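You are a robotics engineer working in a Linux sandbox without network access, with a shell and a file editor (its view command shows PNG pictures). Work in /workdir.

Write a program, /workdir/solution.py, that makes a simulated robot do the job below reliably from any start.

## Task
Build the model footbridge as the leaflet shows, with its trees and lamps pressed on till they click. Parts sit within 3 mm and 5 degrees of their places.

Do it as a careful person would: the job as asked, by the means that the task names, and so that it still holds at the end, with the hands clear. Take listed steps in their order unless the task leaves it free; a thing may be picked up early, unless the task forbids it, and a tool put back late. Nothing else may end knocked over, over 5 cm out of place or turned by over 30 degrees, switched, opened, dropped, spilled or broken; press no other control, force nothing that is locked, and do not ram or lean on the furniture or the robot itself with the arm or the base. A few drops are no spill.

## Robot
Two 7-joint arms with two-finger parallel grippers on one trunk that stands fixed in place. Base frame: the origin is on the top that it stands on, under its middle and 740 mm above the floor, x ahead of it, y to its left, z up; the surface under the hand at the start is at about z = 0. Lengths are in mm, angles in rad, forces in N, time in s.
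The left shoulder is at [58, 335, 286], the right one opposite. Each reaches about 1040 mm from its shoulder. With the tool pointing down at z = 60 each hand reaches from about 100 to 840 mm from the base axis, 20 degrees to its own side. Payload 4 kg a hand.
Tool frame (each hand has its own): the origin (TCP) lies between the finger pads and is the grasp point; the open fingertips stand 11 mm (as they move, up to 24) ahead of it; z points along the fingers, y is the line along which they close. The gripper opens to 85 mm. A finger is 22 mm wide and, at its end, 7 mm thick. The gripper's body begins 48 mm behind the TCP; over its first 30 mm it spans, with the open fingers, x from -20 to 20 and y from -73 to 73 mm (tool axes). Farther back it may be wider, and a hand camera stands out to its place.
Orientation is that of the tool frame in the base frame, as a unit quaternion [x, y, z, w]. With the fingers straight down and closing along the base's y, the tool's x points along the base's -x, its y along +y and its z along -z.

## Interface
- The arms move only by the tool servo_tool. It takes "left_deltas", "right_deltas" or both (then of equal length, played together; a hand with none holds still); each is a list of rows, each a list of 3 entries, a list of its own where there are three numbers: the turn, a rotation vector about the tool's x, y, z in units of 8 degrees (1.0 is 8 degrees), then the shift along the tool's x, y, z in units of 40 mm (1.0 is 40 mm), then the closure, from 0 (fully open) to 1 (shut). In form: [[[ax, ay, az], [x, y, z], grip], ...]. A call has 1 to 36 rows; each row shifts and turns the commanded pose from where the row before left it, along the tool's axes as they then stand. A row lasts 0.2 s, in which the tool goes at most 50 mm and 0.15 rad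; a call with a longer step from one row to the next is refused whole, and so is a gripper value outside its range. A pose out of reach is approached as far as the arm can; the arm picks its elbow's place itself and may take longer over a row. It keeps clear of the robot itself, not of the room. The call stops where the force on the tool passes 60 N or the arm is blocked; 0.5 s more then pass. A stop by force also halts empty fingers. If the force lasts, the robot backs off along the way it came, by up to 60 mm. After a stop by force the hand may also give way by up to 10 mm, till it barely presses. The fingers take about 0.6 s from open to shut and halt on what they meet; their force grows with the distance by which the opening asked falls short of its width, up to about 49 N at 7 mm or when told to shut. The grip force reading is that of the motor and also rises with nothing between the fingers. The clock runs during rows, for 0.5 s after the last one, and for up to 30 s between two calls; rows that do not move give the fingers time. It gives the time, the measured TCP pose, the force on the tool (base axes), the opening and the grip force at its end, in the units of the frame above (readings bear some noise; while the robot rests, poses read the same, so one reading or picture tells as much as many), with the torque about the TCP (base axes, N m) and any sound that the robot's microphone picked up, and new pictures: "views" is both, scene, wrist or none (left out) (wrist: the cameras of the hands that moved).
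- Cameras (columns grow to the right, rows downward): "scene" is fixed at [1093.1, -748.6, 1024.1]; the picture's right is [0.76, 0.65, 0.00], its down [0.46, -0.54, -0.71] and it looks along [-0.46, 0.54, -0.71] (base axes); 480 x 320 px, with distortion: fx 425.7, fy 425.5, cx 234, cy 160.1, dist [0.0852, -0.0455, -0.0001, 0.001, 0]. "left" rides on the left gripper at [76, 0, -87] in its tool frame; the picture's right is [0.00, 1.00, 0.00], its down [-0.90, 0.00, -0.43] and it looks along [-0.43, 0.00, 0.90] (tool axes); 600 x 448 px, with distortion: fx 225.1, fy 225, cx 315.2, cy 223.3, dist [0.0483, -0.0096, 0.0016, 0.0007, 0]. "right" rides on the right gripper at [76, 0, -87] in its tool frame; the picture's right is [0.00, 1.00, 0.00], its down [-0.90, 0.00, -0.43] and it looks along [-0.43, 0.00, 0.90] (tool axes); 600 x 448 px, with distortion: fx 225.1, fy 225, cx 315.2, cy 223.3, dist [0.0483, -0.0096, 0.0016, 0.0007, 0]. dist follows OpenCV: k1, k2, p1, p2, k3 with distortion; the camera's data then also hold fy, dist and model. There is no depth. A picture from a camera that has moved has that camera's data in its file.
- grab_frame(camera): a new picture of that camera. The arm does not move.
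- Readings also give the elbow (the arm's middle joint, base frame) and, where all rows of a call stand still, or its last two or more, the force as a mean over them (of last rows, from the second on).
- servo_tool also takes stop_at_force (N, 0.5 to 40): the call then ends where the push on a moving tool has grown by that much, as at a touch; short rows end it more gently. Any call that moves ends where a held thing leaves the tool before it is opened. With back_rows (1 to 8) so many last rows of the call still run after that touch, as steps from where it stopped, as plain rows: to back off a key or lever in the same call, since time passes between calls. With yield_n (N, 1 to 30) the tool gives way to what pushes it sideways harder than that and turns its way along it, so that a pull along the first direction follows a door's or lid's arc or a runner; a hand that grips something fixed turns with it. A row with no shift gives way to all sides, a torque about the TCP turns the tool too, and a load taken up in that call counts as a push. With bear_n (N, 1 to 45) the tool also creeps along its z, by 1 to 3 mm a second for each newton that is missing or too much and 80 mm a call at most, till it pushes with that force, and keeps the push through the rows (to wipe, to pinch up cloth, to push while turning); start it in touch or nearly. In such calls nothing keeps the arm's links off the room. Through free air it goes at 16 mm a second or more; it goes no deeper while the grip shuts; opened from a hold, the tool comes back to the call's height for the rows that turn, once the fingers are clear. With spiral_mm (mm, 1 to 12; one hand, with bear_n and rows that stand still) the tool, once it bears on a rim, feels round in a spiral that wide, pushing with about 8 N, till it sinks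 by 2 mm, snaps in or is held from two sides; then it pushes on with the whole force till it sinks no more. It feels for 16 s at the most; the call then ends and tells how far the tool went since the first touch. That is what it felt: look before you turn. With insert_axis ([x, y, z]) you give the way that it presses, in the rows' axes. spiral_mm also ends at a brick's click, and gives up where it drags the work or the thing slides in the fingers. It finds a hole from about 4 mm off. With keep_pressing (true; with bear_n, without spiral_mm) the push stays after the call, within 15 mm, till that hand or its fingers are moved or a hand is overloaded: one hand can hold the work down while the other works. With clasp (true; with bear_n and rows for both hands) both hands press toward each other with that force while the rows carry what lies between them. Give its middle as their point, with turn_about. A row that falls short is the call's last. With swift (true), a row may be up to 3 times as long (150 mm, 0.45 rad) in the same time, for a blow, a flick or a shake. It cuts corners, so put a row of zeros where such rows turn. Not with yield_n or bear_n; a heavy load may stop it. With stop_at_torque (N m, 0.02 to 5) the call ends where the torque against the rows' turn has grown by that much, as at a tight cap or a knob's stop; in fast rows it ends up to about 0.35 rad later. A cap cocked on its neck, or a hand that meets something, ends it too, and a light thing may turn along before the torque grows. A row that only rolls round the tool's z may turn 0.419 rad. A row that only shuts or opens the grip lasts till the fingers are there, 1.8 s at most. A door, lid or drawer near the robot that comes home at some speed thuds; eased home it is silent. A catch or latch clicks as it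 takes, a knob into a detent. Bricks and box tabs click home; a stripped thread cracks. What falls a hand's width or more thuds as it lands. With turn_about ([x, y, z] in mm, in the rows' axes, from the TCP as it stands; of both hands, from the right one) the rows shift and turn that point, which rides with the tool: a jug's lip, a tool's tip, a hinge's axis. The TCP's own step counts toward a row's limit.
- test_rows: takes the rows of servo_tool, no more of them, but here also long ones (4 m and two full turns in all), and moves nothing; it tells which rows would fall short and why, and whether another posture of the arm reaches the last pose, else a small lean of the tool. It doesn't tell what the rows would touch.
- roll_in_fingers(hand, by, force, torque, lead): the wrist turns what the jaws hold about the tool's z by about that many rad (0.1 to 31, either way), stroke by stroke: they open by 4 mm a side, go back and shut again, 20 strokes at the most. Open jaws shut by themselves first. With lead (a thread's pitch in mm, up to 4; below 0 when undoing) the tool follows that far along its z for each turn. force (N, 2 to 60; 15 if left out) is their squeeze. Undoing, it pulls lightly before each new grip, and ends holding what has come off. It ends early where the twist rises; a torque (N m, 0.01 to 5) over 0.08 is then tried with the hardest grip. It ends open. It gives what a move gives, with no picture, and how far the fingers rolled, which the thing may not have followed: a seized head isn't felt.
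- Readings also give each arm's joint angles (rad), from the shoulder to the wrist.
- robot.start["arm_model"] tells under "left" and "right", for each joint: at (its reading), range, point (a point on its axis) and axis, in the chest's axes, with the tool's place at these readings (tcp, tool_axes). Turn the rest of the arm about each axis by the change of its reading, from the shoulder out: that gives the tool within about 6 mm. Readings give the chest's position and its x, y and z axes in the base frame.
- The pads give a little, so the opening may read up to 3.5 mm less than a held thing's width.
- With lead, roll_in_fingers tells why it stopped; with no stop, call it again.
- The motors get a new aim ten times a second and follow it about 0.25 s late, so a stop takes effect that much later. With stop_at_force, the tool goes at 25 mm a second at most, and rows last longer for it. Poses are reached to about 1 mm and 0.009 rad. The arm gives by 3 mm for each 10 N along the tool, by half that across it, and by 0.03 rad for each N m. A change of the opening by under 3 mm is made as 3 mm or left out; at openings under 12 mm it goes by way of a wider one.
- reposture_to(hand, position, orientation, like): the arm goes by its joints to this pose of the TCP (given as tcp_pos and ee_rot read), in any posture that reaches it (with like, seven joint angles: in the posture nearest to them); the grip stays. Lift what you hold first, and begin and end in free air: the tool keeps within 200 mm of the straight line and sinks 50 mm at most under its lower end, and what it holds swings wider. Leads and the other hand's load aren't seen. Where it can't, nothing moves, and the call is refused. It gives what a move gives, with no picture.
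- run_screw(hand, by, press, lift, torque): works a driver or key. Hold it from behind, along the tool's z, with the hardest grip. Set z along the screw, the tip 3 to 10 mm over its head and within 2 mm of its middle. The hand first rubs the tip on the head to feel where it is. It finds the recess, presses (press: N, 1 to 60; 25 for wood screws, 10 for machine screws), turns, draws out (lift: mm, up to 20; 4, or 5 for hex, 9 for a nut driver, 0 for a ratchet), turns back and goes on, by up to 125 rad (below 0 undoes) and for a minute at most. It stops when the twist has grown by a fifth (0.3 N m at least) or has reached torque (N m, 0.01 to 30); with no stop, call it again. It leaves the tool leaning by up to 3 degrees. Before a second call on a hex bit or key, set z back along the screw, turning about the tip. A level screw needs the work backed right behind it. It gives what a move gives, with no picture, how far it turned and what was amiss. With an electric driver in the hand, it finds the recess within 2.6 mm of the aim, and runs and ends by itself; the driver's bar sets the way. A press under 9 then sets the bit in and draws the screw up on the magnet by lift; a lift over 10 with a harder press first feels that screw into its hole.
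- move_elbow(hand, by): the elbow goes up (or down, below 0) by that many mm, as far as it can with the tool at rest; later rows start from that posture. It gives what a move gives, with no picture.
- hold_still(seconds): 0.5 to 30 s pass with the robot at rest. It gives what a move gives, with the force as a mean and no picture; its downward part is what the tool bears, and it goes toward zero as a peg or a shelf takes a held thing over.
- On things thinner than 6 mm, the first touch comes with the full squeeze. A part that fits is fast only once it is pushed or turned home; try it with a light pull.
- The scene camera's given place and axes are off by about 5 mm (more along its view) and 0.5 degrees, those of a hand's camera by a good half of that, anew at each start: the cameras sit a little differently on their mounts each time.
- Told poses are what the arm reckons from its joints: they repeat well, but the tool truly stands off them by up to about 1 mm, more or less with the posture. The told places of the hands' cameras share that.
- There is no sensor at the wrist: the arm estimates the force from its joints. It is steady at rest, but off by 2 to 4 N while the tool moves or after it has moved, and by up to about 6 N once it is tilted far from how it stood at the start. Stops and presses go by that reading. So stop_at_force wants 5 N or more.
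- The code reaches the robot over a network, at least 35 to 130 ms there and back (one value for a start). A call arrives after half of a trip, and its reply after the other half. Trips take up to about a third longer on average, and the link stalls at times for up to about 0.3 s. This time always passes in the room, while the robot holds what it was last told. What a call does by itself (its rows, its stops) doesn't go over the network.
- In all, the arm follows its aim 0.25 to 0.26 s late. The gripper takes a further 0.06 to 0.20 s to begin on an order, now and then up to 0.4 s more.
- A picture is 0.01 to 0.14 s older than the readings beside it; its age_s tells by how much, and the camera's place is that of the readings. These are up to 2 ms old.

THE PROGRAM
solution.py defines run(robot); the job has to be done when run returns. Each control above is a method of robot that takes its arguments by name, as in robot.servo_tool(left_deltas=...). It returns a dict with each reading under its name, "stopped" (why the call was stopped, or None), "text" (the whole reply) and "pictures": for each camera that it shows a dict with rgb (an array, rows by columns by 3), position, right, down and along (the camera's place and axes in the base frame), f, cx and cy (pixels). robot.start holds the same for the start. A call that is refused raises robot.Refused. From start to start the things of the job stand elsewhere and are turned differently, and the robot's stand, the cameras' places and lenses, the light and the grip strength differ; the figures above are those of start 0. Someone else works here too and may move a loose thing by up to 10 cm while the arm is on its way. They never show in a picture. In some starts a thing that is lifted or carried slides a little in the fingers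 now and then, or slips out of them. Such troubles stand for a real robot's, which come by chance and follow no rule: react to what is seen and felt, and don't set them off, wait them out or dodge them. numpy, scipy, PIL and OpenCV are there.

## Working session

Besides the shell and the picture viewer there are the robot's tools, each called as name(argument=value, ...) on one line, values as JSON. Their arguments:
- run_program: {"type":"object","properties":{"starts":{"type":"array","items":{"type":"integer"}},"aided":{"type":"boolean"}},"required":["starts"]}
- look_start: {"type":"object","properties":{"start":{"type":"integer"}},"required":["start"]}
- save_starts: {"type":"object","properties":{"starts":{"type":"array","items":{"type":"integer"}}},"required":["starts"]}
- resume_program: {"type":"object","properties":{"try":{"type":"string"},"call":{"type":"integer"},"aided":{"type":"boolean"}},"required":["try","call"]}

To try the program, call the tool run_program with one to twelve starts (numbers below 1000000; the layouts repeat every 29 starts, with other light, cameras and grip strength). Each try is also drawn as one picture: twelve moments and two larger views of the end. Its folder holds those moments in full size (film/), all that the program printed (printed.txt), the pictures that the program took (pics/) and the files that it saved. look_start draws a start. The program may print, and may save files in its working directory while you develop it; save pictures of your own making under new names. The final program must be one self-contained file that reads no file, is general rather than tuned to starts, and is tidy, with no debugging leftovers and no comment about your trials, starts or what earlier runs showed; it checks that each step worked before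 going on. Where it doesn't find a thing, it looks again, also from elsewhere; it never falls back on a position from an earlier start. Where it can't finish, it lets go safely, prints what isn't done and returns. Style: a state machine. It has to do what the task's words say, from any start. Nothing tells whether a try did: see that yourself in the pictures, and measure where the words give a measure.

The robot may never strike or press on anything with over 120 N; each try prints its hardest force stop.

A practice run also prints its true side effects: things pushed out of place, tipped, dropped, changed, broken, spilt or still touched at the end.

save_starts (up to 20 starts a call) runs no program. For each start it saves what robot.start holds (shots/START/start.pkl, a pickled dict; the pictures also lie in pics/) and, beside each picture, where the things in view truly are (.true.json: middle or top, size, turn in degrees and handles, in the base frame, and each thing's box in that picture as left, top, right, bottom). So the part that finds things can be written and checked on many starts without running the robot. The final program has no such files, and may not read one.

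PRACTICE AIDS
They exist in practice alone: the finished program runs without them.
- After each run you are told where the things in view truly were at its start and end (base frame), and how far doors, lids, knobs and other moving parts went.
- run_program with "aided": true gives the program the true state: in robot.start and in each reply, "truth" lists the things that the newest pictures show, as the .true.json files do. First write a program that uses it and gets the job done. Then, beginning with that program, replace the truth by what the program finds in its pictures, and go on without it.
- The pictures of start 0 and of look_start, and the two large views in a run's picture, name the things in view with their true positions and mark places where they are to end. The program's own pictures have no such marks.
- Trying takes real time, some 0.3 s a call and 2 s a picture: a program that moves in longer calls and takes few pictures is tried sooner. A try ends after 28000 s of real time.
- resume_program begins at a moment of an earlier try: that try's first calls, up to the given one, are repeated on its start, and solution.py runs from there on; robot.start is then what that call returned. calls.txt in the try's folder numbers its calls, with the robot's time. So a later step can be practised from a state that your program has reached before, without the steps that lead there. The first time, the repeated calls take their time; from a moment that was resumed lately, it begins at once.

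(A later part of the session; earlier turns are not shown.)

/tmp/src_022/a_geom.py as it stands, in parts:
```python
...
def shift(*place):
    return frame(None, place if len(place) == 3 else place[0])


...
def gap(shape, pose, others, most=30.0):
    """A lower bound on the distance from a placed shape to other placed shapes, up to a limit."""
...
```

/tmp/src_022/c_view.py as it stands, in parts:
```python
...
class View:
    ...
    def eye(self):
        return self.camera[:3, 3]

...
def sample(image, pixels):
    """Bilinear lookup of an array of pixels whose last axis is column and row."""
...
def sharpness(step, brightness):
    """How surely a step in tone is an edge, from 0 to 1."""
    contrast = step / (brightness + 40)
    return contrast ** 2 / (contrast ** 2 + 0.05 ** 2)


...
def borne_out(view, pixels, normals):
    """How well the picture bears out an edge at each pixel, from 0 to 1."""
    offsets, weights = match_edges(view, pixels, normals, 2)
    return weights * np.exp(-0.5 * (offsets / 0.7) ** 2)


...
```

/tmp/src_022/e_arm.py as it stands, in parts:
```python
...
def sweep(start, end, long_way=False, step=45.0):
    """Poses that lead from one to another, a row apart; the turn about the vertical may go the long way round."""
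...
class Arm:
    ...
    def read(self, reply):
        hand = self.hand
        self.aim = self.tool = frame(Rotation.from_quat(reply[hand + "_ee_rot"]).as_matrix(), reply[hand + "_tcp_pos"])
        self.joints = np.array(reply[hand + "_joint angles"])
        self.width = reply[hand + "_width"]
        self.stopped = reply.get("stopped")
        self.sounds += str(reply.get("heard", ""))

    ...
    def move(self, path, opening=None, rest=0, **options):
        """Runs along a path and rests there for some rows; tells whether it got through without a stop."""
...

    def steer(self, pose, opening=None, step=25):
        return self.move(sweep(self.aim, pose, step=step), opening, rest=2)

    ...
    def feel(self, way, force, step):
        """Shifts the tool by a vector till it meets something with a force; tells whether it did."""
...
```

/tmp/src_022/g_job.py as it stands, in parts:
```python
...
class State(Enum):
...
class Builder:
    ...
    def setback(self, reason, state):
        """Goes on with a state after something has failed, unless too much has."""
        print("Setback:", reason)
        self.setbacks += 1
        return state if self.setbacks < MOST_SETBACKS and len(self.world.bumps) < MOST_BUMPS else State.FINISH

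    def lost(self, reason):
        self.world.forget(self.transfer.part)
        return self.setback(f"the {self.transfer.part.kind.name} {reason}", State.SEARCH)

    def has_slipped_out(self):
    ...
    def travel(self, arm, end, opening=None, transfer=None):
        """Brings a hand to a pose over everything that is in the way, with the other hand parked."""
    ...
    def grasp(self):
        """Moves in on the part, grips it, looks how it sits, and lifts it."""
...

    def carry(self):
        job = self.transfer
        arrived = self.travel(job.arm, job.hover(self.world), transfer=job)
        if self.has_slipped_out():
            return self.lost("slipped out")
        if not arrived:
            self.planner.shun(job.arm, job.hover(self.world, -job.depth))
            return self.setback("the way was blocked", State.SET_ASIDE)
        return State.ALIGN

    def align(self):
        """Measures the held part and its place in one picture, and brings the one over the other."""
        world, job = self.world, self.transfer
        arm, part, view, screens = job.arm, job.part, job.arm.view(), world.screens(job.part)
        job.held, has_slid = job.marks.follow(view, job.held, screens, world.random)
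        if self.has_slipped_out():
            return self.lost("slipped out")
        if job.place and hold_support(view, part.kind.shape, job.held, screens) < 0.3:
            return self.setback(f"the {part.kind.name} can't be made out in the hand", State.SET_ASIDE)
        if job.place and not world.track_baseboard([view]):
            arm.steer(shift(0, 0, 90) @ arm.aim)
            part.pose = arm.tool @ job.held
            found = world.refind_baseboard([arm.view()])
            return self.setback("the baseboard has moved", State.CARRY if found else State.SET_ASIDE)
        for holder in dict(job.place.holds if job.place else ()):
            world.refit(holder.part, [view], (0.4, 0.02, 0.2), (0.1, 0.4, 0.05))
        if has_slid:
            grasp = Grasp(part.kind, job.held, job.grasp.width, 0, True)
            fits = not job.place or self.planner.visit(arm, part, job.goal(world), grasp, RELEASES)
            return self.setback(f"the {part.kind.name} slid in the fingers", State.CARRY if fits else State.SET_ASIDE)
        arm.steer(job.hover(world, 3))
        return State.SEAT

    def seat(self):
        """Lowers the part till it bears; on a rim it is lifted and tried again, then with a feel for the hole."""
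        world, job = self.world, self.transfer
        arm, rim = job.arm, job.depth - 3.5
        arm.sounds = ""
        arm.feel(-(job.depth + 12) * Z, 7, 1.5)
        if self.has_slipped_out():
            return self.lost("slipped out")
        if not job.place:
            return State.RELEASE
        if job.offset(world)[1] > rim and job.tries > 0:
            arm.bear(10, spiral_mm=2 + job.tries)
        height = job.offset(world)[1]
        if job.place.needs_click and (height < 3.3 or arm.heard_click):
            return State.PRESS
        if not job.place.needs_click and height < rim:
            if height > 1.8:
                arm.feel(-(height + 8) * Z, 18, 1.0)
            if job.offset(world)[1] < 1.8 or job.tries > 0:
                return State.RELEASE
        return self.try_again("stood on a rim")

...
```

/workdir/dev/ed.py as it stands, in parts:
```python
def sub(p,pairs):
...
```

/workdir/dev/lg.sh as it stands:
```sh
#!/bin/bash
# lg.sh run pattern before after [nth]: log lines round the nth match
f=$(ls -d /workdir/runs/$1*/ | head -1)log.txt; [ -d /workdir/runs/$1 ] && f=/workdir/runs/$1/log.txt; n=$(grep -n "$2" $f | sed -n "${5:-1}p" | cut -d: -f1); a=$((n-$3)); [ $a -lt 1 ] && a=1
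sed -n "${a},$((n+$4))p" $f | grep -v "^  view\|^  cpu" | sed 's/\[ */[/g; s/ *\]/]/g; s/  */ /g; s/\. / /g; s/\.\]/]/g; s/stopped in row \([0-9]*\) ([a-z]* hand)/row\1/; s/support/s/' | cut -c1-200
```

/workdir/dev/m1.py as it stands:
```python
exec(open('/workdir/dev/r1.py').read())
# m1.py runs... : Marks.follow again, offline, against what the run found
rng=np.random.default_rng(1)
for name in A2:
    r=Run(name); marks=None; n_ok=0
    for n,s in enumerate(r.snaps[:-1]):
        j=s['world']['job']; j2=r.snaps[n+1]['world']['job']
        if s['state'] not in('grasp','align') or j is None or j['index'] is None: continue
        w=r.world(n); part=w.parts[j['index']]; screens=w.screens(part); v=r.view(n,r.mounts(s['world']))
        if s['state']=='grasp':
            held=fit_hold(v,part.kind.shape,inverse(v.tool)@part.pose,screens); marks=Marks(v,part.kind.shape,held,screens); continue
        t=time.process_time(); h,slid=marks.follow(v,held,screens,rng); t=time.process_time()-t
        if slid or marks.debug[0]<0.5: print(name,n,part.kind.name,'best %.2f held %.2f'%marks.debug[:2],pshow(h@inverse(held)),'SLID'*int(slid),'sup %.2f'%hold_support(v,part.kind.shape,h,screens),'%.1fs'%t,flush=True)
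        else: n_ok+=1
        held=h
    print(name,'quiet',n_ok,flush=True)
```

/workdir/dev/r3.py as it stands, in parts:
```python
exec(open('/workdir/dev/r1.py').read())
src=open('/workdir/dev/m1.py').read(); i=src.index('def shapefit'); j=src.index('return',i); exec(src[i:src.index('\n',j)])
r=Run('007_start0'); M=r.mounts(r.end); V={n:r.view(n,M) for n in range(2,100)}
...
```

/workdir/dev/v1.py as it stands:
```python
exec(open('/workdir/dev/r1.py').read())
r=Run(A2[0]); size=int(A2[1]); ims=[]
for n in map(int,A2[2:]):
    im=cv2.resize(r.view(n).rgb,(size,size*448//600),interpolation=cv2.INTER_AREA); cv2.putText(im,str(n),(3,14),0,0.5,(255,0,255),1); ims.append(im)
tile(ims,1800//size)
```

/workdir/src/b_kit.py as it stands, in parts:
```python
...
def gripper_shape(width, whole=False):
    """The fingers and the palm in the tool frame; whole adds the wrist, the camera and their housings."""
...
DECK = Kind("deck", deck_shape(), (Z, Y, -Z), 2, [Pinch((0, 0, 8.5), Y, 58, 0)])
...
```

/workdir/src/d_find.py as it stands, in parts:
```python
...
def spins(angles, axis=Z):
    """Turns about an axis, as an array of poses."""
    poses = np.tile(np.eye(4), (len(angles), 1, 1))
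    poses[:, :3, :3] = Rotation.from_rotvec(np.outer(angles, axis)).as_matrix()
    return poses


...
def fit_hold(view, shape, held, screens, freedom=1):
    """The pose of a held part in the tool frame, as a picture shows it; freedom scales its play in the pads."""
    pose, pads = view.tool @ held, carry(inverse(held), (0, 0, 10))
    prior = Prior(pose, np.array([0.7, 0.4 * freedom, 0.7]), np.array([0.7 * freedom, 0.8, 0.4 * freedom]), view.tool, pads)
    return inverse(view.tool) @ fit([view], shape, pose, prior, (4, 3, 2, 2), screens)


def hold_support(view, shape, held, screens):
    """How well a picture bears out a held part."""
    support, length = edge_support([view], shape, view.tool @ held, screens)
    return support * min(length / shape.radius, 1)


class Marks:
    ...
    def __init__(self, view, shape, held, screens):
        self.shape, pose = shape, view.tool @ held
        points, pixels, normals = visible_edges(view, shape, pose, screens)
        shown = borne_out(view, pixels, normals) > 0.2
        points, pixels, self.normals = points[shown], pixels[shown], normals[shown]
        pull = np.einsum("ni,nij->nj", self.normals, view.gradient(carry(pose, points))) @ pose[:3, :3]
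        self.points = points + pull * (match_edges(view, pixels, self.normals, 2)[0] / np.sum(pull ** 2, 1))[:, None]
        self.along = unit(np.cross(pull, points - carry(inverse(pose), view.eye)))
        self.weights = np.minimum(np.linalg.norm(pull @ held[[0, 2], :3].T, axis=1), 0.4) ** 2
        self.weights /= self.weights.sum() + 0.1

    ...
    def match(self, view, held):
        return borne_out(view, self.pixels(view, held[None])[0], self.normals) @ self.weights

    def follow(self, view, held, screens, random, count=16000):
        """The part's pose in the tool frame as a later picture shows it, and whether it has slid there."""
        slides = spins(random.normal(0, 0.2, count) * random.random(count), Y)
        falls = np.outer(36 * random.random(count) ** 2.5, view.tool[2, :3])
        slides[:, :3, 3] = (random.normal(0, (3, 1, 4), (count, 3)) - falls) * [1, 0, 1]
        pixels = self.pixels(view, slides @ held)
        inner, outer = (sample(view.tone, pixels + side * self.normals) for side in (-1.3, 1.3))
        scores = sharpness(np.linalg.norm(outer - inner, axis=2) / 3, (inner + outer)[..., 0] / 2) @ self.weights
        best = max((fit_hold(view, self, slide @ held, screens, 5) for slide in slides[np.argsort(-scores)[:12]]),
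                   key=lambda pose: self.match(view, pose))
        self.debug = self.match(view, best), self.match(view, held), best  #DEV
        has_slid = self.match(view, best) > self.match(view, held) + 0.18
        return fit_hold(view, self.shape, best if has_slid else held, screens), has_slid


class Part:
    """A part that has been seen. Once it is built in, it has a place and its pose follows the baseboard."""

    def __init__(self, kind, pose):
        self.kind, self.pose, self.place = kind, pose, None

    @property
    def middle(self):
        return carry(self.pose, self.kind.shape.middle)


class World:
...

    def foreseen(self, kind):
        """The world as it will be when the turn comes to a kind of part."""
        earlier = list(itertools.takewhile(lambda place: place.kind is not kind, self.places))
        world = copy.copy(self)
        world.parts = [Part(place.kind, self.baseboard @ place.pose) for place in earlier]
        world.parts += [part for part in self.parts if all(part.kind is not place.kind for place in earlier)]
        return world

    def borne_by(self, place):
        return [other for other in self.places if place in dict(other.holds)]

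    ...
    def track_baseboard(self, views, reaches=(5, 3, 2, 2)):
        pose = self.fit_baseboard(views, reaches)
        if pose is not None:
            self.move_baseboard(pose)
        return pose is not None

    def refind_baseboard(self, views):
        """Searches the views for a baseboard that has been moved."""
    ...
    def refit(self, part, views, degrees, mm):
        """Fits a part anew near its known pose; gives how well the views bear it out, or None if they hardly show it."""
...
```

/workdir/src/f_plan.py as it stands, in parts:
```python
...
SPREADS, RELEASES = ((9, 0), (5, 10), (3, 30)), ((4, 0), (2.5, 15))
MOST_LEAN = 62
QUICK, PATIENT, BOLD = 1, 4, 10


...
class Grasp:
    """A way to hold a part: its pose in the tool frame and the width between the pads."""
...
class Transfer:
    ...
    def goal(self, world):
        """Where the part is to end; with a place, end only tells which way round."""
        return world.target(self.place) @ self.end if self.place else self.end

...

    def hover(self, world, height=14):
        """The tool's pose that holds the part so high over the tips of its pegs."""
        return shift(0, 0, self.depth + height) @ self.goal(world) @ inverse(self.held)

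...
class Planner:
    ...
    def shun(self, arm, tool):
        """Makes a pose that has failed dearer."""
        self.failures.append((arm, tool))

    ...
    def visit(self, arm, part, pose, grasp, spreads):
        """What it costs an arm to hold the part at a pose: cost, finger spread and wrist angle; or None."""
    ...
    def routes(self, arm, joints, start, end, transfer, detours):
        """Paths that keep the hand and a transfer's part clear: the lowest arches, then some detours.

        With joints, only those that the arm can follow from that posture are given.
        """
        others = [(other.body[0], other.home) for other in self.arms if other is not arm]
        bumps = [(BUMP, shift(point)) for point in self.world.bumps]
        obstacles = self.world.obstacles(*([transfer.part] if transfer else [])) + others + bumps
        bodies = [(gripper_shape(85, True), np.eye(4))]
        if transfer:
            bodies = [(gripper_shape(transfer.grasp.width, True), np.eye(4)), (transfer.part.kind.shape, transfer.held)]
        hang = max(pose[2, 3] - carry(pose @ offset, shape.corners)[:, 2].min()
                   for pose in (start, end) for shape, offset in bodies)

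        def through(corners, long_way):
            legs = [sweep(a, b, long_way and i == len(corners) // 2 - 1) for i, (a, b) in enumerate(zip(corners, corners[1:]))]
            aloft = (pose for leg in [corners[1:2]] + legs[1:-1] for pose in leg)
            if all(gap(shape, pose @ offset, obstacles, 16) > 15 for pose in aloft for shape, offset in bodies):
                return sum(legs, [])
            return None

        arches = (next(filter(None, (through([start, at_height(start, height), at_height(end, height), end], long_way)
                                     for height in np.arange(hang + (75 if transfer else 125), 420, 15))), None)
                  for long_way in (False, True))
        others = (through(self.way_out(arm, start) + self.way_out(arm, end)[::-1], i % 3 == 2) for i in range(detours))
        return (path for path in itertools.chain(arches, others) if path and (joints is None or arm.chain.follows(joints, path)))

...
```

View /workdir/pics/a.png

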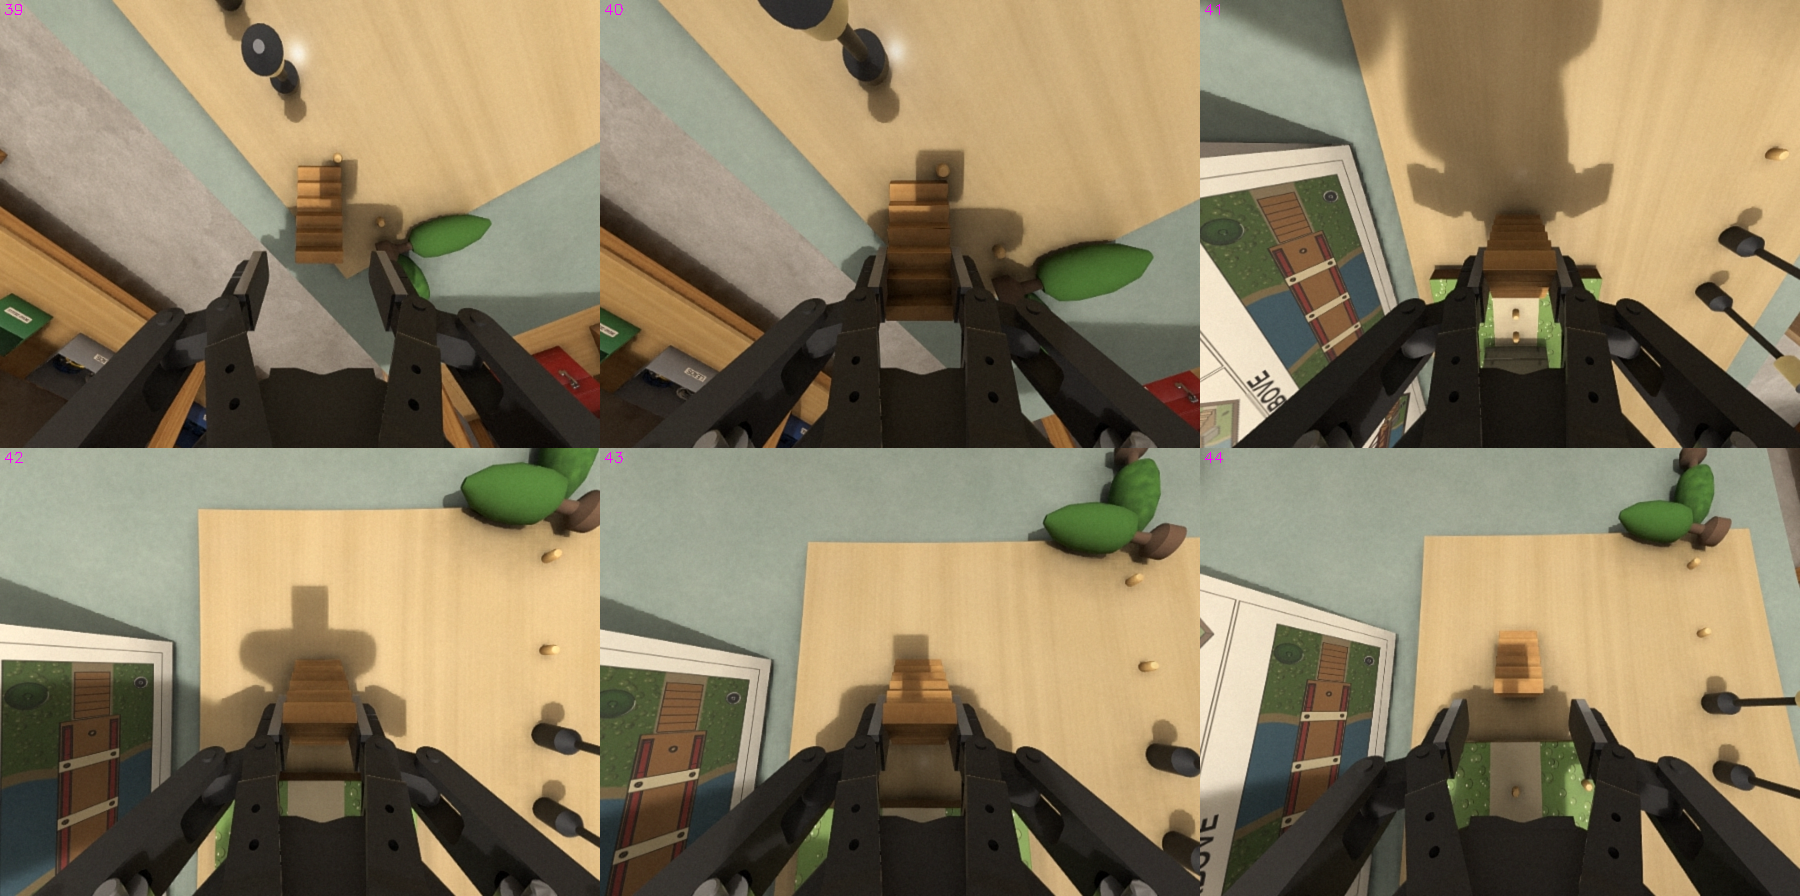

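```bash
cd /workdir && python - <<'E'
exec(open('/workdir/dev/ed.py').read())
sub('src/d_find.py',[('''        shown = borne_out(view, pixels, normals) > 0.2
''','''        shown = np.flatnonzero(borne_out(view, pixels, normals) > 0.2)
        shown = shown[::len(shown) // 400 + 1]
'''),
(('''    def follow(self, view''','''class Part:'''),'''    def best_slide(self, view, held, screens, random, count=16000):
        """The pose that suits a picture best, among those that a slide between the pads may have led to."""
        slides = spins(random.normal(0, 0.2, count) * random.random(count), Y)
        falls = np.outer(36 * random.random(count) ** 2.5, view.tool[2, :3])
        slides[:, :3, 3] = (random.normal(0, (3, 1, 4), (count, 3)) - falls) * [1, 0, 1]
        pixels = self.pixels(view, slides @ held)
        inner, outer = (sample(view.tone, pixels + side * self.normals) for side in (-1.3, 1.3))
        scores = sharpness(np.linalg.norm(outer - inner, axis=2) / 3, (inner + outer)[..., 0] / 2) @ self.weights
        return max((fit_hold(view, self, slide @ held, screens, 5) for slide in slides[np.argsort(-scores)[:12]]),
                   key=lambda pose: self.match(view, pose))

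    def follow(self, view, held, screens, random):
        """The part's pose in the tool frame as a later picture shows it, or None; and whether it has slid there."""
        unmoved = self.match(view, held)
        best = held if unmoved > 0.75 else self.best_slide(view, held, screens, random)
        self.debug = self.match(view, best), unmoved, best  #DEV
        if max(self.match(view, best), unmoved) < 0.4:
            return None, True
        has_slid = self.match(view, best) > unmoved + 0.18
        return fit_hold(view, self.shape, best if has_slid else held, screens), has_slid


''')])
sub('src/f_plan.py',[('''    def hover(self, world, height=14):''','''    def hover(self, world, height=14):'''),
('''        bodies = [(gripper_shape(85, True), np.eye(4))]
        if transfer:
            bodies = [(gripper_shape(transfer.grasp.width, True), np.eye(4)), (transfer.part.kind.shape, transfer.held)]
        hang = max(pose[2, 3] - carry(pose @ offset, shape.corners)[:, 2].min()
                   for pose in (start, end) for shape, offset in bodies)
''','''        bodies = [(gripper_shape(transfer.grasp.width if transfer else 85, True), np.eye(4), np.eye(4))]
        bodies += [(transfer.part.kind.shape, transfer.held, shift(0, 0, -SAG))] if transfer else []
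        hang = max(pose[2, 3] - carry(pose @ offset, shape.corners)[:, 2].min()
                   for pose in (start, end) for shape, offset, _ in bodies)
'''),
('''gap(shape, pose @ offset, obstacles, 16) > 15 for pose in aloft for shape, offset in bodies''','''gap(shape, sag @ pose @ offset, obstacles, 16) > 15 for pose in aloft for shape, offset, sag in bodies'''),
('''MOST_LEAN = 62
''','''MOST_LEAN = 62
SAG = 14  # Room left under a carried part, in case it slides down in the fingers.
''')])
sub('src/e_arm.py',[('''    def steer(self, pose, opening=None, step=25):
        return self.move(sweep(self.aim, pose, step=step), opening, rest=2)''','''    def steer(self, pose, opening=None, step=25, **options):
        return self.move(sweep(self.aim, pose, step=step), opening, rest=2, **options)''')])
sub('src/g_job.py',[(('''    def carry(self):''','''    def seat(self):'''),'''    def carry(self):
        """Takes the part to a point over its goal; the last of the way down is felt, in case the part hangs low."""
        job = self.transfer
        arrived = self.travel(job.arm, job.hover(self.world, 36), transfer=job)
        if arrived:
            job.arm.steer(job.hover(self.world), step=5, stop_at_force=9)
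        if self.has_slipped_out():
            return self.lost("slipped out")
        if not arrived:
            self.planner.shun(job.arm, job.hover(self.world, -job.depth))
            return self.setback("the way was blocked", State.SET_ASIDE)
        return State.ALIGN

    def align(self):
        """Measures the held part and its place in one picture, and brings the one over the other."""
        world, job = self.world, self.transfer
        if self.has_slipped_out():
            return self.lost("slipped out")
        arm, part, view, screens = job.arm, job.part, job.arm.view(), world.screens(job.part)
        held, has_slid = job.marks.follow(view, job.held, screens, world.random)
        if held is None or hold_support(view, part.kind.shape, held, screens) < 0.3:
            return self.setback(f"the {part.kind.name} can't be made out", State.SET_ASIDE if job.place else State.SEAT)
        job.held = held
        if job.place and not world.track_baseboard([view]):
            arm.steer(shift(0, 0, 90) @ arm.aim)
            part.pose = arm.tool @ job.held
            found = world.refind_baseboard([arm.view()])
            return self.setback("the baseboard has moved", State.CARRY if found else State.SET_ASIDE)
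        for holder in dict(job.place.holds if job.place else ()):
            world.refit(holder.part, [view], (0.4, 0.02, 0.2), (0.1, 0.4, 0.05))
        if has_slid:
            fits = self.planner.visit(arm, part, job.goal(world), Grasp(part.kind, held, job.grasp.width, 0, True), RELEASES)
            return self.setback(f"the {part.kind.name} slid in the fingers", State.CARRY if fits else State.SET_ASIDE)
        arm.steer(job.hover(world, 3), step=5, stop_at_force=9)
        return State.SEAT

''')])
sub('dev/m1.py',[("if slid or","if h is None: print(name,n,'NONE',marks.debug[:2]); continue\n        if slid or")])
E
(python dev/m1.py 022_start10{0,1,2,3,4} > /tmp/m1a.txt 2>&1 & python dev/m1.py 022_start1{05,06,07,09,10,11} > /tmp/m1b.txt 2>&1; wait); cat /tmp/m1a.txt /tmp/m1b.txt
```

```text
022_start100 quiet 15
022_start101 41 NONE (np.float64(0.26238246648599867), np.float64(0.0713375001911896))
022_start101 42 NONE (np.float64(0.28054221412220953), np.float64(0.1387196026226425))
022_start101 43 NONE (np.float64(0.298821877083318), np.float64(0.07168776389339122))
022_start101 55 truss best 0.64 held 0.44 [-0.09 -0.06  2.36] r[-0.02  0.15  0.1 ] SLID sup 0.66 1.3s
022_start101 quiet 16
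022_start102 quiet 18
022_start103 93 lamp best 0.88 held 0.66 [-0.32  0.02  0.05] r[ 0.26  0.98 -0.07] SLID sup 0.80 1.4s
022_start103 quiet 19
022_start104 72 cross beam best 0.77 held 0.22 [0.01 0.07 2.  ] r[ 0.04 -0.41 -0.03] SLID sup 0.82 0.9s
022_start104 93 tree best 0.85 held 0.37 [-0.34 -0.12  2.49] r[-0.44  0.03  0.  ] SLID sup 0.77 1.4s
022_start104 95 tree best 0.85 held 0.26 [-0.04 -0.03  2.92] r[-0.09  0.04  0.  ] SLID sup 0.79 1.6s
022_start104 quiet 19
022_start105 quiet 18
022_start106 42 deck best 0.81 held 0.21 [0.16 0.07 2.83] r[0.12 0.04 0.1 ] SLID sup 0.70 2.0s
022_start106 48 stair best 0.56 held 0.18 [0.04 0.02 5.09] r[ 0.08  0.36 -0.3 ] SLID sup 0.57 1.9s
022_start106 84 tree best 0.76 held 0.40 [ 0.82 -0.14  0.76] r[-0.01 -2.16 -0.06] SLID sup 0.70 1.6s
022_start106 97 tree best 0.86 held 0.22 [ 3.4   0.04 -0.73] r[-0.    0.6   0.83] SLID sup 0.81 1.4s
022_start106 98 tree best 0.87 held 0.19 [ 3.58 -0.01  0.06] r[-0.   -0.02 -0.01] SLID sup 0.83 1.8s
022_start106 quiet 18
022_start107 quiet 24
022_start109 50 stair best 0.63 held 0.27 [ 0.87 -0.02  2.39] r[-0.19 -2.77 -0.23] SLID sup 0.57 2.2s
022_start109 85 tree best 0.82 held 0.47 [ 0.1  -0.16 -1.64] r[ 0.   -0.1   0.04] SLID sup 0.76 1.7s
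022_start109 quiet 18
022_start110 26 pier best 0.65 held 0.19 [-0.04 -0.03  5.29] r[ 0.07 -0.17 -0.21] SLID sup 0.70 1.0s
022_start110 60 truss best 0.74 held 0.21 [-0.64  0.02 13.7 ] r[-0.13 -0.13  0.05] SLID sup 0.65 1.5s
022_start110 66 cross beam best 0.83 held 0.38 [-1.36 -0.02  0.93] r[-0.09  5.16  0.12] SLID sup 0.75 1.6s
022_start110 95 tree best 0.84 held 0.15 [ 1.34 -0.15  2.28] r[-0.17  0.78  0.19] SLID sup 0.81 1.5s
022_start110 quiet 20
022_start111 55 stair best 0.69 held 0.23 [ 0.06 -0.02  2.43] r[ 0.15  0.8  -0.15] SLID sup 0.56 2.2s
022_start111 quiet 18
```

```bash
cd /workdir && python - <<'E'
exec(open('/workdir/dev/ed.py').read())
sub('src/g_job.py',[('''        arm.feel(-(job.depth + 12) * Z, 7, 1.5)
''','''        arm.feel(-(job.offset(world)[1] + 9) * Z, 7, 1.5)
''')])
E
cat runs/022_start105/printed.txt; grep -n "SETBACK\|  plan\|DRAG\|FORGET\|part cross" runs/022_start105/log.txt | sed 's/  */ /g' | cut -c1-190 | sed -n 1,70p
```

```text
Setback: the pier isn't where it was
Setback: the stair isn't where it was
Setback: no cross beam is to be had
Setback: no cross beam is to be had
Setback: no cross beam is to be had
Setback: no cross beam is to be had
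Setback: no cross beam is to be had
Setback: no cross beam is to be had
The footbridge is built.
views 136 calls 333 cpu 510
55: part cross beam [ 440.2 -341.7 16.5] [-0. 0. 52.7] 0.69 c0.84
56: part cross beam [ 353.2 -159.2 5.3] [ 180. -4.2 -176.8] 0.65 c0.77
57: part cross beam [ 661.6 -366.8 15.9] [ 1.3 -4.2 27.7] 0.61 c0.89
65: plan pier [525. 196. 36.] left place 0 cost 8 width 30 open 48/38 lean 0/0 cam -0/0 tcp in part [ 0. 0. 36.74]
103: plan pier [564. 266. 36.] left place 1 cost 12 width 30 open 48/38 lean 0/0 cam -129/180 tcp in part [ 0. 0. 36.74]
111: FORGET pier [564. 266. 36.]
112: SETBACK the pier isn't where it was
130: part cross beam [ 440.2 -341.7 16.5] [-0. 0. 52.7] 0.69 c0.84
131: part cross beam [ 353.2 -159.2 5.3] [0. 4.2 3.2] 0.65 c0.77
132: part cross beam [ 661.6 -366.8 15.9] [ 1.3 -4.2 27.7] 0.61 c0.89
137: plan pier [533. 178. 36.] left place 1 cost 12 width 30 open 48/38 lean 0/0 cam -128/180 tcp in part [ 0. 0. 36.74]
175: plan deck [610. -70. 20.] right place 2 cost 18 width 58 open 76/66 lean 0/0 cam 90/90 tcp in part [ 0. 0. 22.07]
218: plan stair [332. 328. 33.] left place [518.2 207.3 12. ] e[ 0. 0. -30.1] cost 207 width 60 open 78/68 lean 46/45 cam 96/60 tcp in part [ 0. 11.39 25.69]
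251: plan stair [518. 209. 38.] left place 3 cost 22 width 34 open 52/42 lean 0/0 cam 150/90 tcp in part [14. 0. 41.38]
286: plan stair [321. 284. 32.] right place [ 577.6 -167.7 12. ] e[ 0. 0. -0.1] cost 137 width 60 open 78/68 lean 16/45 cam 146/90 tcp in part [ 0. -9.27 23.57]
296: FORGET stair [321. 284. 32.]
297: SETBACK the stair isn't where it was
313: part cross beam [ 440.2 -341.7 16.5] [-0. 0. 52.7] 0.69 c0.84
314: part cross beam [ 353.2 -159.2 5.3] [0. 4.2 3.2] 0.65 c0.77
315: part cross beam [ 661.6 -366.8 15.9] [ 1.3 -4.2 27.7] 0.61 c0.89
320: plan stair [334. 263. 31.] left place [ 577.7 -107.8 12. ] e[ 0. 0. 59.9] cost 79 width 34 open 52/42 lean 42/30 cam 51/60 tcp in part [20.19 0. 34.72]
352: plan stair [ 578. -108. 37.] right place 4 cost 24 width 34 open 52/42 lean 0/0 cam -119/-90 tcp in part [ 6. 0. 30.38]
388: plan truss [ 504. -435. 55.] right place 5 cost 8 width 6 open 24/14 lean 0/0 cam 0/90 tcp in part [ 0. 0. 79.44]
428: plan truss [ 504. -380. 55.] right place 6 cost 9 width 6 open 24/14 lean 0/0 cam -0/90 tcp in part [ 0. 0. 79.44]
468: plan cross beam [ 440. -342. 17.] right place 9 cost 38 width 14 open 32/22 lean 0/0 cam 143/180 tcp in part [ 0. 0. 26.49]
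505: plan cross beam [ 662. -367. 16.] right place 8 cost 63 width 58 open 76/66 lean 4/0 cam 28/90 tcp in part [ 0. 0. 24.57]
544: FORGET cross beam [ 353. -159. 5.]
545: SETBACK no cross beam is to be had
559: part cross beam [ 353.6 -159.7 4.5] [ 0. 0. -176.8] 0.75 c0.73
565: DRAG ('right', '[ 353.6 -159.7 33.2] e[-180. 0. -86.8]', array([-5.13, 91.86, -0. ]))
571: FORGET cross beam [ 354. -160. 5.]
572: SETBACK no cross beam is to be had
588: part cross beam [349.9 -80.3 4.5] [ -0. 0. -175.] 0.72 c0.84
593: FORGET cross beam [350. -80. 5.]
594: SETBACK no cross beam is to be had
608: part cross beam [350.2 -80.7 4.5] [-0. 0. 4.8] 0.75 c0.78
614: DRAG ('right', '[350.2 -80.7 33.2] e[180. 0. -85.2]', array([-2.28, 26.9 , -0. ]))
620: FORGET cross beam [350. -81. 5.]
621: SETBACK no cross beam is to be had
637: part cross beam [349.4 -60. 4.5] [ 0. -0. -174.9] 0.75 c0.77
642: FORGET cross beam [349. -60. 5.]
643: SETBACK no cross beam is to be had
657: part cross beam [349.2 -59.8 4.5] [-0. 0. 5.] 0.74 c0.77
663: DRAG ('right', '[349.2 -59.8 33.2] e[180. 0. -85.]', array([-2.34, 26.9 , -0. ]))
669: FORGET cross beam [349. -60. 5.]
670: SETBACK no cross beam is to be had
686: part cross beam [348.2 -38.1 4.5] [ 0. 0. -174.5] 0.75 c0.73
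688: plan cross beam [348. -38. 5.] right place 7 cost 107 width 58 open 76/66 lean 15/15 cam 6/-90 tcp in part [ 4.29 0. 24. ]
724: plan tree [449. 193. 27.] left place [443.2 192.5 12. ] e[ 0. 0. 59.9] cost 69 width 30 open 48/38 lean 45/45 cam 116/-120 tcp in part [12.55 0. 67.55]
757: plan tree [443. 192. 56.] left place 10 cost 7 width 30 open 48/38 lean 0/0 cam -90/-90 tcp in part [ 0. 0. 67.74]
794: plan tree [488. 317. 27.] left place [577.7 -77.8 12. ] e[ 0. 0. 90.] cost 105 width 30 open 48/38 lean 45/45 cam 38/-90 tcp in part [12.55 0. 67.55]
825: plan tree [578. -77. 56.] right place 11 cost 10 width 30 open 48/38 lean 0/0 cam -90/-90 tcp in part [ 0. 0. 67.74]
862: plan lamp [625. 160. 54.] left place 12 cost 10 width 16 open 34/24 lean 0/0 cam -90/-90 tcp in part [ 0. 0. 89.45]
899: plan lamp [625. 105. 54.] right place 13 cost 45 width 16 open 34/24 lean 15/15 cam 165/165 tcp in part [ 0.9 3.36 89. ]
```

```bash
cd /workdir && dev/lg.sh 022_start101 "was missed" 26 3;  n=$(grep -n "was missed" runs/022_start101/log.txt | head -1 | cut -d: -f1); sed -n "$((n-26)),$((n+32))p" runs/022_start101/log.txt | grep "view"
```

```text
 t459.8 r tcp[469.2 -164 195.2] w60.5 g0 F[1 -1 -1] 
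CHECK
 baseboard [448 -162.6 28.4] e[0.1 -0 89.3] s 0.74 942
 t464.4 r tcp[470.4 -162.7 200.7] w85.1 g0 F[0 -0 0] 
 baseboard [448 -162.5 27.7] e[-0.2 0 89.5] s 0.77 1563
 refit deck [-0.3 0.3 36.1] e[1 -0.1 0.2] s 0.7
 refit truss [0.4 -22 40.1] e[0.1 -0.1 0.3] s 0.67
CHOOSE
 plan cross beam [546 -282 17] right place 8 cost 35 width 58 open 76/66 lean 4/0 cam -3/89 tcp in part [0 0 21.57]
APPROACH
 t473.9 r tcp[542.7 -281.6 59.4] w76.5 g0 F[0 0 -1] 
 settle: change 0.9 4.2 s 0.71 252
 settle: change 2.4 4.2 s 0.71 252
 settle: change 2.0 4.2 s 0.71 252
GRASP
 t475.4 r tcp[545.4 -281.5 59.4] w76.5 g0 F[1 1 -0] 
 t477.4 r tcp[545.1 -281.5 33.3] w76.5 g0 F[1 0 -2] 
 t478.4 r tcp[545.2 -281.4 33.4] w61.1 g0 F[1 0 -1] 
 t479.9 r tcp[546 -280.1 36] w0.0 g29 F[-1 2 4] 
 t482.2 r tcp[545.6 -279.9 36.1] w65.9 g0 F[-1 -0 -0] 
 t483.8 r tcp[545.2 -281.8 59.1] w65.9 g0 F[0 0 -0] 
 FORGET cross beam [545 -282 16]
 SETBACK the cross beam was missed
SEARCH
 t488.2 r tcp[545.7 -281.3 160.7] w85.1 g0 F[0 -0 0] 
  view 62 right
  view 63 right
  view 64 right
  view 65 right
  view 66 right
  view 67 right
  view 68 right
  view 69 right
  view 70 right
```

```bash
cd /workdir && python dev/v1.py 022_start101 600 63 64 65 && cp pics/a.png pics/b.png && sed -n 540,690p runs/022_start105/log.txt | grep "view" | tr '\n' ' '; grep "part cross" runs/022_start101/log.txt | tail -6; sed -n 563,572p runs/022_start105/log.txt
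```

```text
  view 78 right   view 79 right   view 80 right   view 81 right   view 82 right   view 83 right   view 84 right   view 85 right   view 86 right   view 87 right   view 88 right   view 89 right   view 90 right   view 91 right   view 92 right   view 93 right   view 94 right   view 95 right   view 96 right   view 97 right   view 98 right   view 99 right   view 100 right   view 101 right   part cross beam [ 411.3 -431.4   16.5] [ 0.   0.  53.8] 0.76 c0.86
  part cross beam [ 546.3 -281.6   16.6] [ 0.1 -4.2 -2.5] 0.70 c0.75
  part cross beam [ 659.2 -134.5   16.5] [ 0.  -0.   6.1] 0.73 c0.88
  part cross beam [ 411.3 -431.4   16.5] [ 0.   0.  53.8] 0.76 c0.86
  part cross beam [ 659.2 -134.5   16.5] [ 0.  -0.   6.1] 0.73 c0.88
  part cross beam [ 563.  -364.1   16.5] [-0.  -0.  -1.3] 0.73 c0.77
  cpu 27 s
FREE
  DRAG ('right', '[ 353.6 -159.7   33.2] e[-180.     0.   -86.8]', array([-5.13, 91.86, -0.  ]))
  t760.7 r tcp[ 355.7 -160.2   53.2] w0.0 g41 F[-0. -0. -0.]  
  t763.8 r tcp[ 356.  -160.    32.9] w0.0 g41 F[ 0. -1.  1.] stopped in row 13 (right hand): touch 
  t771.0 r tcp[351.8 -68.4  32.5] w0.0 g41 F[ 0. -6.  9.]  
  t772.4 r tcp[350.4 -67.2  69.3] w0.0 g40 F[ 1. -1. -2.]  
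  t774.2 r tcp[350.4 -67.3  69.1] w85.1 g0 F[ 1. -1. -2.]  
  FORGET cross beam [ 354. -160.    5.]
  SETBACK no cross beam is to be had
```

View /workdir/pics/b.png

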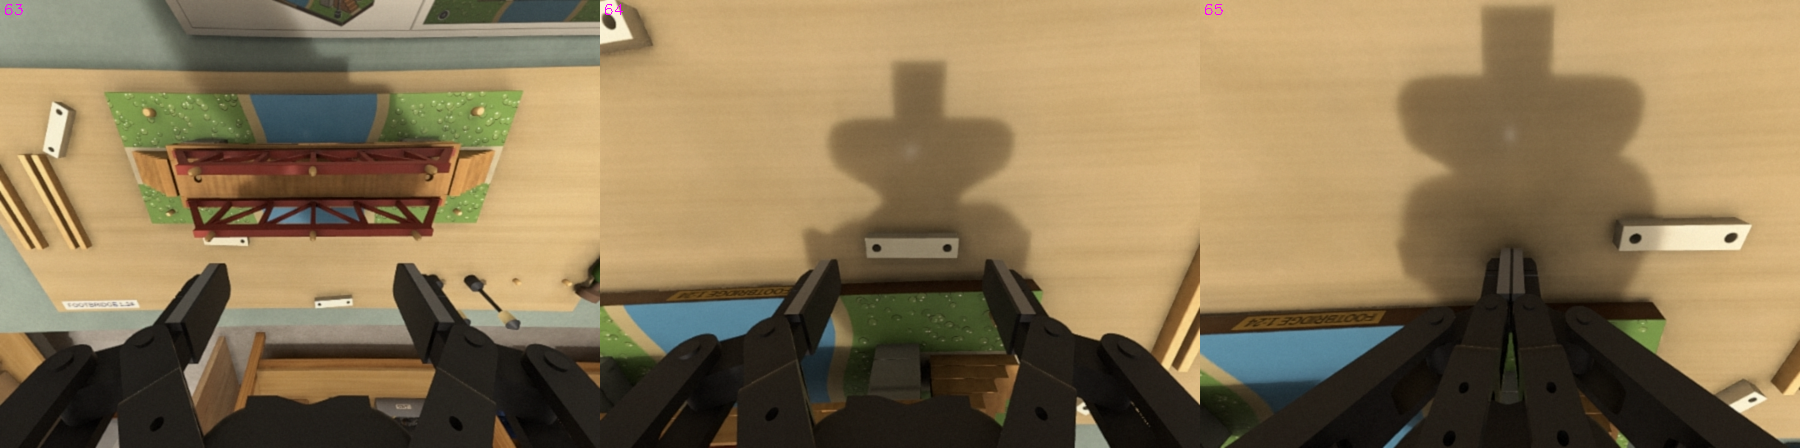

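```bash
cd /workdir && python dev/v1.py 022_start105 600 78 79 82 90 98 102
```

```text
(no output)
```

View /workdir/pics/a.png

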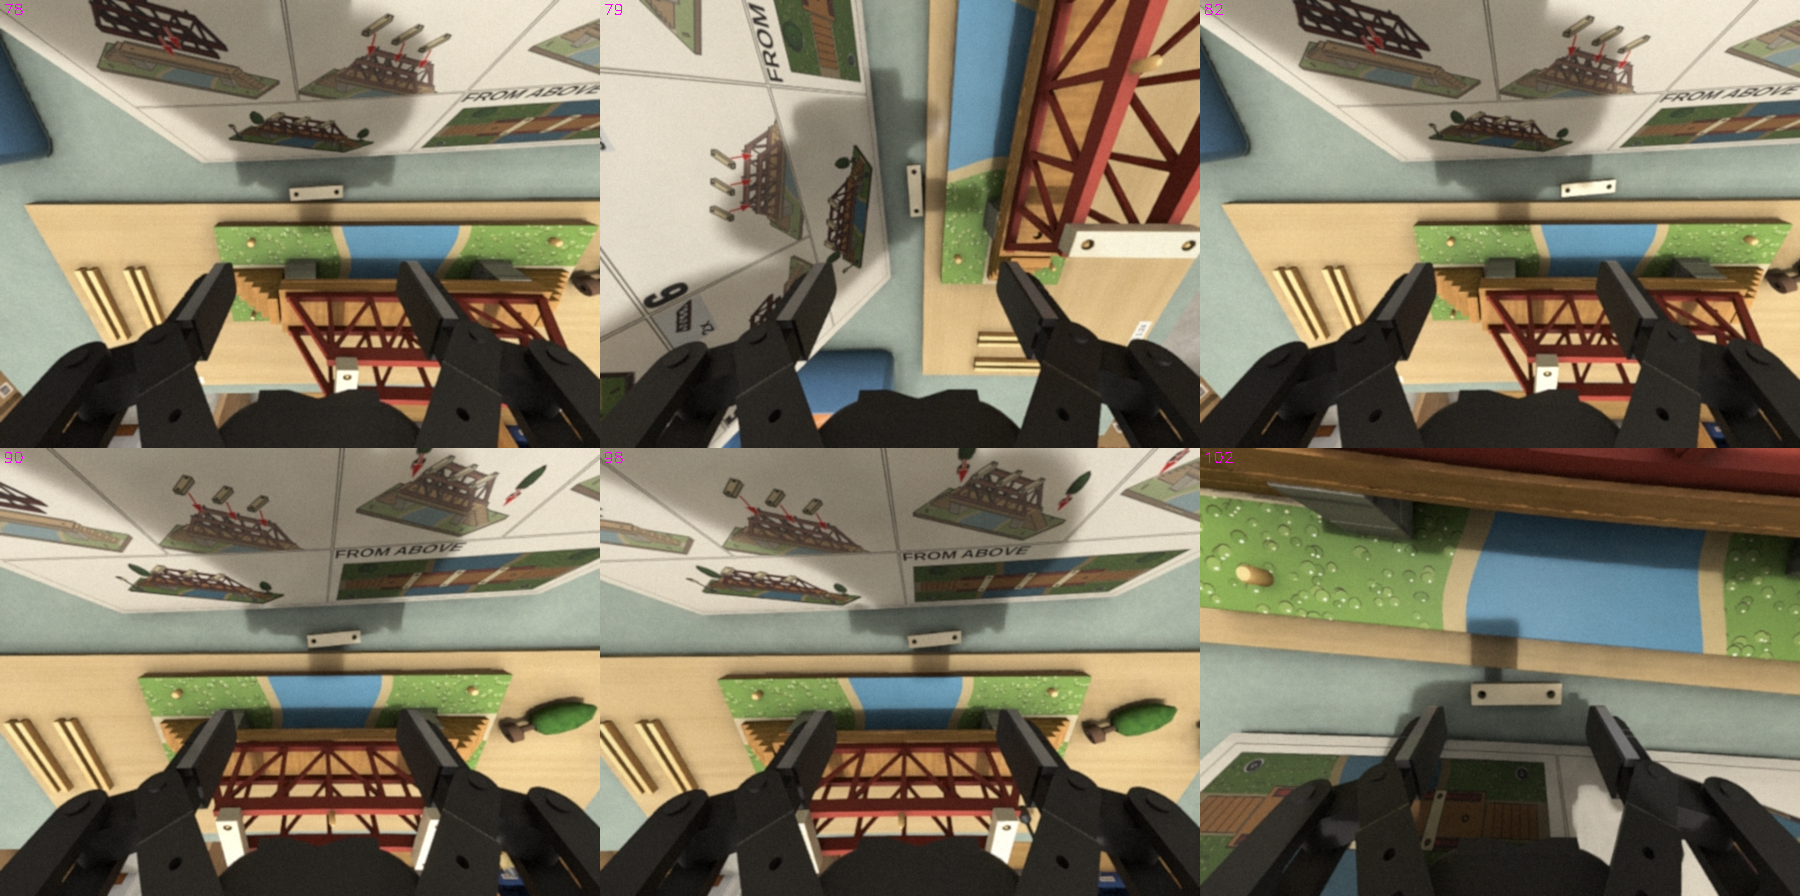

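```bash
cd /workdir && python - <<'E'
exec(open('/workdir/dev/ed.py').read())
sub('src/d_find.py',[(('''    def foreseen(self''','''    def borne_by'''),'''    def foreseen(self, kind):
        """The world as it may be when the turn comes to the last part of a kind."""
        earlier = list(itertools.takewhile(lambda place: place.kind is not kind, self.places))
        alike = [place for place in self.places if place.kind is kind and kind is not DECK]
        world = copy.copy(self)
        world.parts = [Part(place.kind, self.baseboard @ place.pose) for place in earlier + alike]
        world.parts += [part for part in self.parts if all(part.kind is not place.kind for place in earlier)]
        return world

''')])
E
cat dev/l6.py; cat dev/p4.py; ls runs | sed 's/_start/ /' | awk '{l=$2%29; a[l]=$1"_start"$2} END{for(l in a) printf "%s:%s ", l,a[l]}'
```

```text
exec(open('/workdir/dev/s6.py').read().replace('if A2:','if 0:'))
B2=A2; A2=[]
exec(open('/workdir/dev/p4.py').read().split('\n',1)[1])
# l6.py run...: survey offline, then plan the whole job with ideal results
for name in B2:
    r=Run(name); w,vs=first_survey(r); t0=time.time(); w.find_bench(vs); w.find_missing(vs)
    print(name,'parts',len(w.parts),'min support %.2f'%min(p.seen.support for p in w.parts),'%.0fs'%(time.time()-t0),flush=True)
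    arms=[Arm(FakeRobot(int(name.split('start')[1])),h) for h in('right','left')]
    for a in arms: a.aim=a.tool=a.home; a.joints=a.chain.solve(a.home_joints,a.home)
    pl=Planner(w,arms); pl.fence_in(); n=0; pickle.dump((w.baseboard,w.board,w.leaflet,w.extent,[(p.kind.name,p.pose) for p in w.parts]),open('/tmp/world_%s.pkl'%name,'wb'))
    while w.open_places() and n<25:
        n+=1; t0=time.time(); j=pl.next_transfer(w.open_places(),QUICK) or pl.next_transfer(w.open_places(),PATIENT)
        if not j: print('   NO PLAN',w.open_places()[0].kind.name); [report(pl,p) for p in w.loose(w.open_places()[0].kind)]; break
        if not j.place or j.cost>60 or len(B2)==1: print('  ',pl.patience,tshow(j,w),'%.0fs'%(time.time()-t0),flush=True)
        j.part.pose=j.goal(w)
        if j.place: w.build_in(j.part,j.place)
    print('   transfers',n,flush=True)
exec(open('/workdir/dev/r1.py').read())
import collections
class FakeRobot:
    def __init__(s,n): s.start=pickle.load(open('/workdir/shots/%d/start.pkl'%(n%29 if n%29!=14 else 43),'rb'))
def setup(name,n):
    r=Run(name); w=r.world(n); arms=[Arm(FakeRobot(int(name.split('start')[1])),h) for h in('right','left')]
    for a in arms: a.aim=a.tool=a.home; a.joints=a.chain.solve(a.home_joints,a.home)
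    pl=Planner(w,arms); pl.fence_in(); return r,w,arms,pl
def why(pl,arm,part,pose,g,spreads):
    w=pl.world; tool=pose@inverse(g.held); j=arm.posture_at(tool)
    if j is None: return 'ik'
    shut=gripper_shape(g.width,True)
    if gap(shut,tool,w.floors(),2)<1.2: return 'floor'
    for q in w.parts:
        if q is not part and gap(shut,tool,[(q.kind.shape,q.pose)],3)<2: return q.kind.name
    if gap(shut,tool,w.things(part),3)<2: return 'leaflet/robot'
    if not pl.hand_room(part,pose,g,spreads): return 'spread'
    if not pl.visit(arm,part,pose,g,spreads): return 'follow'
    return 'ok'
def report(pl,part):
    part.pose=squared(part.kind,part.pose,Y); print(part.kind.name,part.middle.round(),'axis',part.pose[:3,2].round(2))
    for arm,_ in pl.arms_for(part.middle):
        C=collections.defaultdict(collections.Counter)
        for g in grasps(part.kind,part.pose):
            C[(g.width,round(heading((inverse(g.held)[:3,2]@np.array([-Z,X+Y,Z]).T))))][why(pl,arm,part,part.pose,g,SPREADS)]+=1
        print('  ',arm.hand,' '.join('%s:%s'%(k,'OK' if c['ok'] else '/'.join(x for x in c if c[x])) for k,c in sorted(C.items())))
def tshow(j,w):
    if not j: return 'None'
    tool=j.part.pose@inverse(j.held); end=j.goal(w)@inverse(j.held)
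    return '%s %s %s %s cost %.0f width %d open %.0f/%.0f lean %.0f/%.0f tcp %s'%(j.part.kind.name,j.part.middle.round(),j.arm.hand,'seat' if j.place else eshow(j.end),j.cost,j.grasp.width,j.opening,j.release,lean(tool),lean(end),inverse(j.held)[:3,3].round())
if A2 and ':' in A2[0]:
  for a in A2:
    name,n=a.split(':'); r,w,arms,pl=setup(name,int(n)); places=w.open_places()
    for p in w.loose(places[0].kind): report(pl,p)
    t0=time.time(); print(tshow(pl.next_transfer(places,1) or pl.next_transfer(places,4),w),'%.0fs'%(time.time()-t0))
0:023_start0 1:017_start1 2:021_start2 3:017_start3 4:018_start62 5:016_start34 6:018_start35 7:021_start7 8:017_start8 9:016_start38 10:017_start10 11:019_start69 12:021_start12 13:022_start100 14:022_start101 15:022_start102 16:022_start103 17:022_start104 18:022_start105 19:022_start106 20:022_start107 22:022_start109 23:022_start110 24:022_start111 25:010_start25 26:012_start26 27:013_start27 28:016_start57 
```

```bash
cd /workdir && export OMP_NUM_THREADS=1 OPENBLAS_NUM_THREADS=1; (python dev/l6.py 011_start0 017_start1 018_start2 017_start3 018_start62 016_start34 018_start35 020_start7 017_start8 016_start38 017_start10 019_start69 020_start12 022_start100 > /tmp/l6a.txt 2>&1 & python dev/l6.py 022_start1{01,02,03,04,05,06,07,09,10,11} 012_start26 013_start27 016_start57 010_start25 > /tmp/l6b.txt 2>&1; wait); cat /tmp/l6a.txt /tmp/l6b.txt | cut -c1-170
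```

```text
Still running in the background as job /tmp/bash_jobs.1000/8ed5897fdcdd (pid 18476).
```

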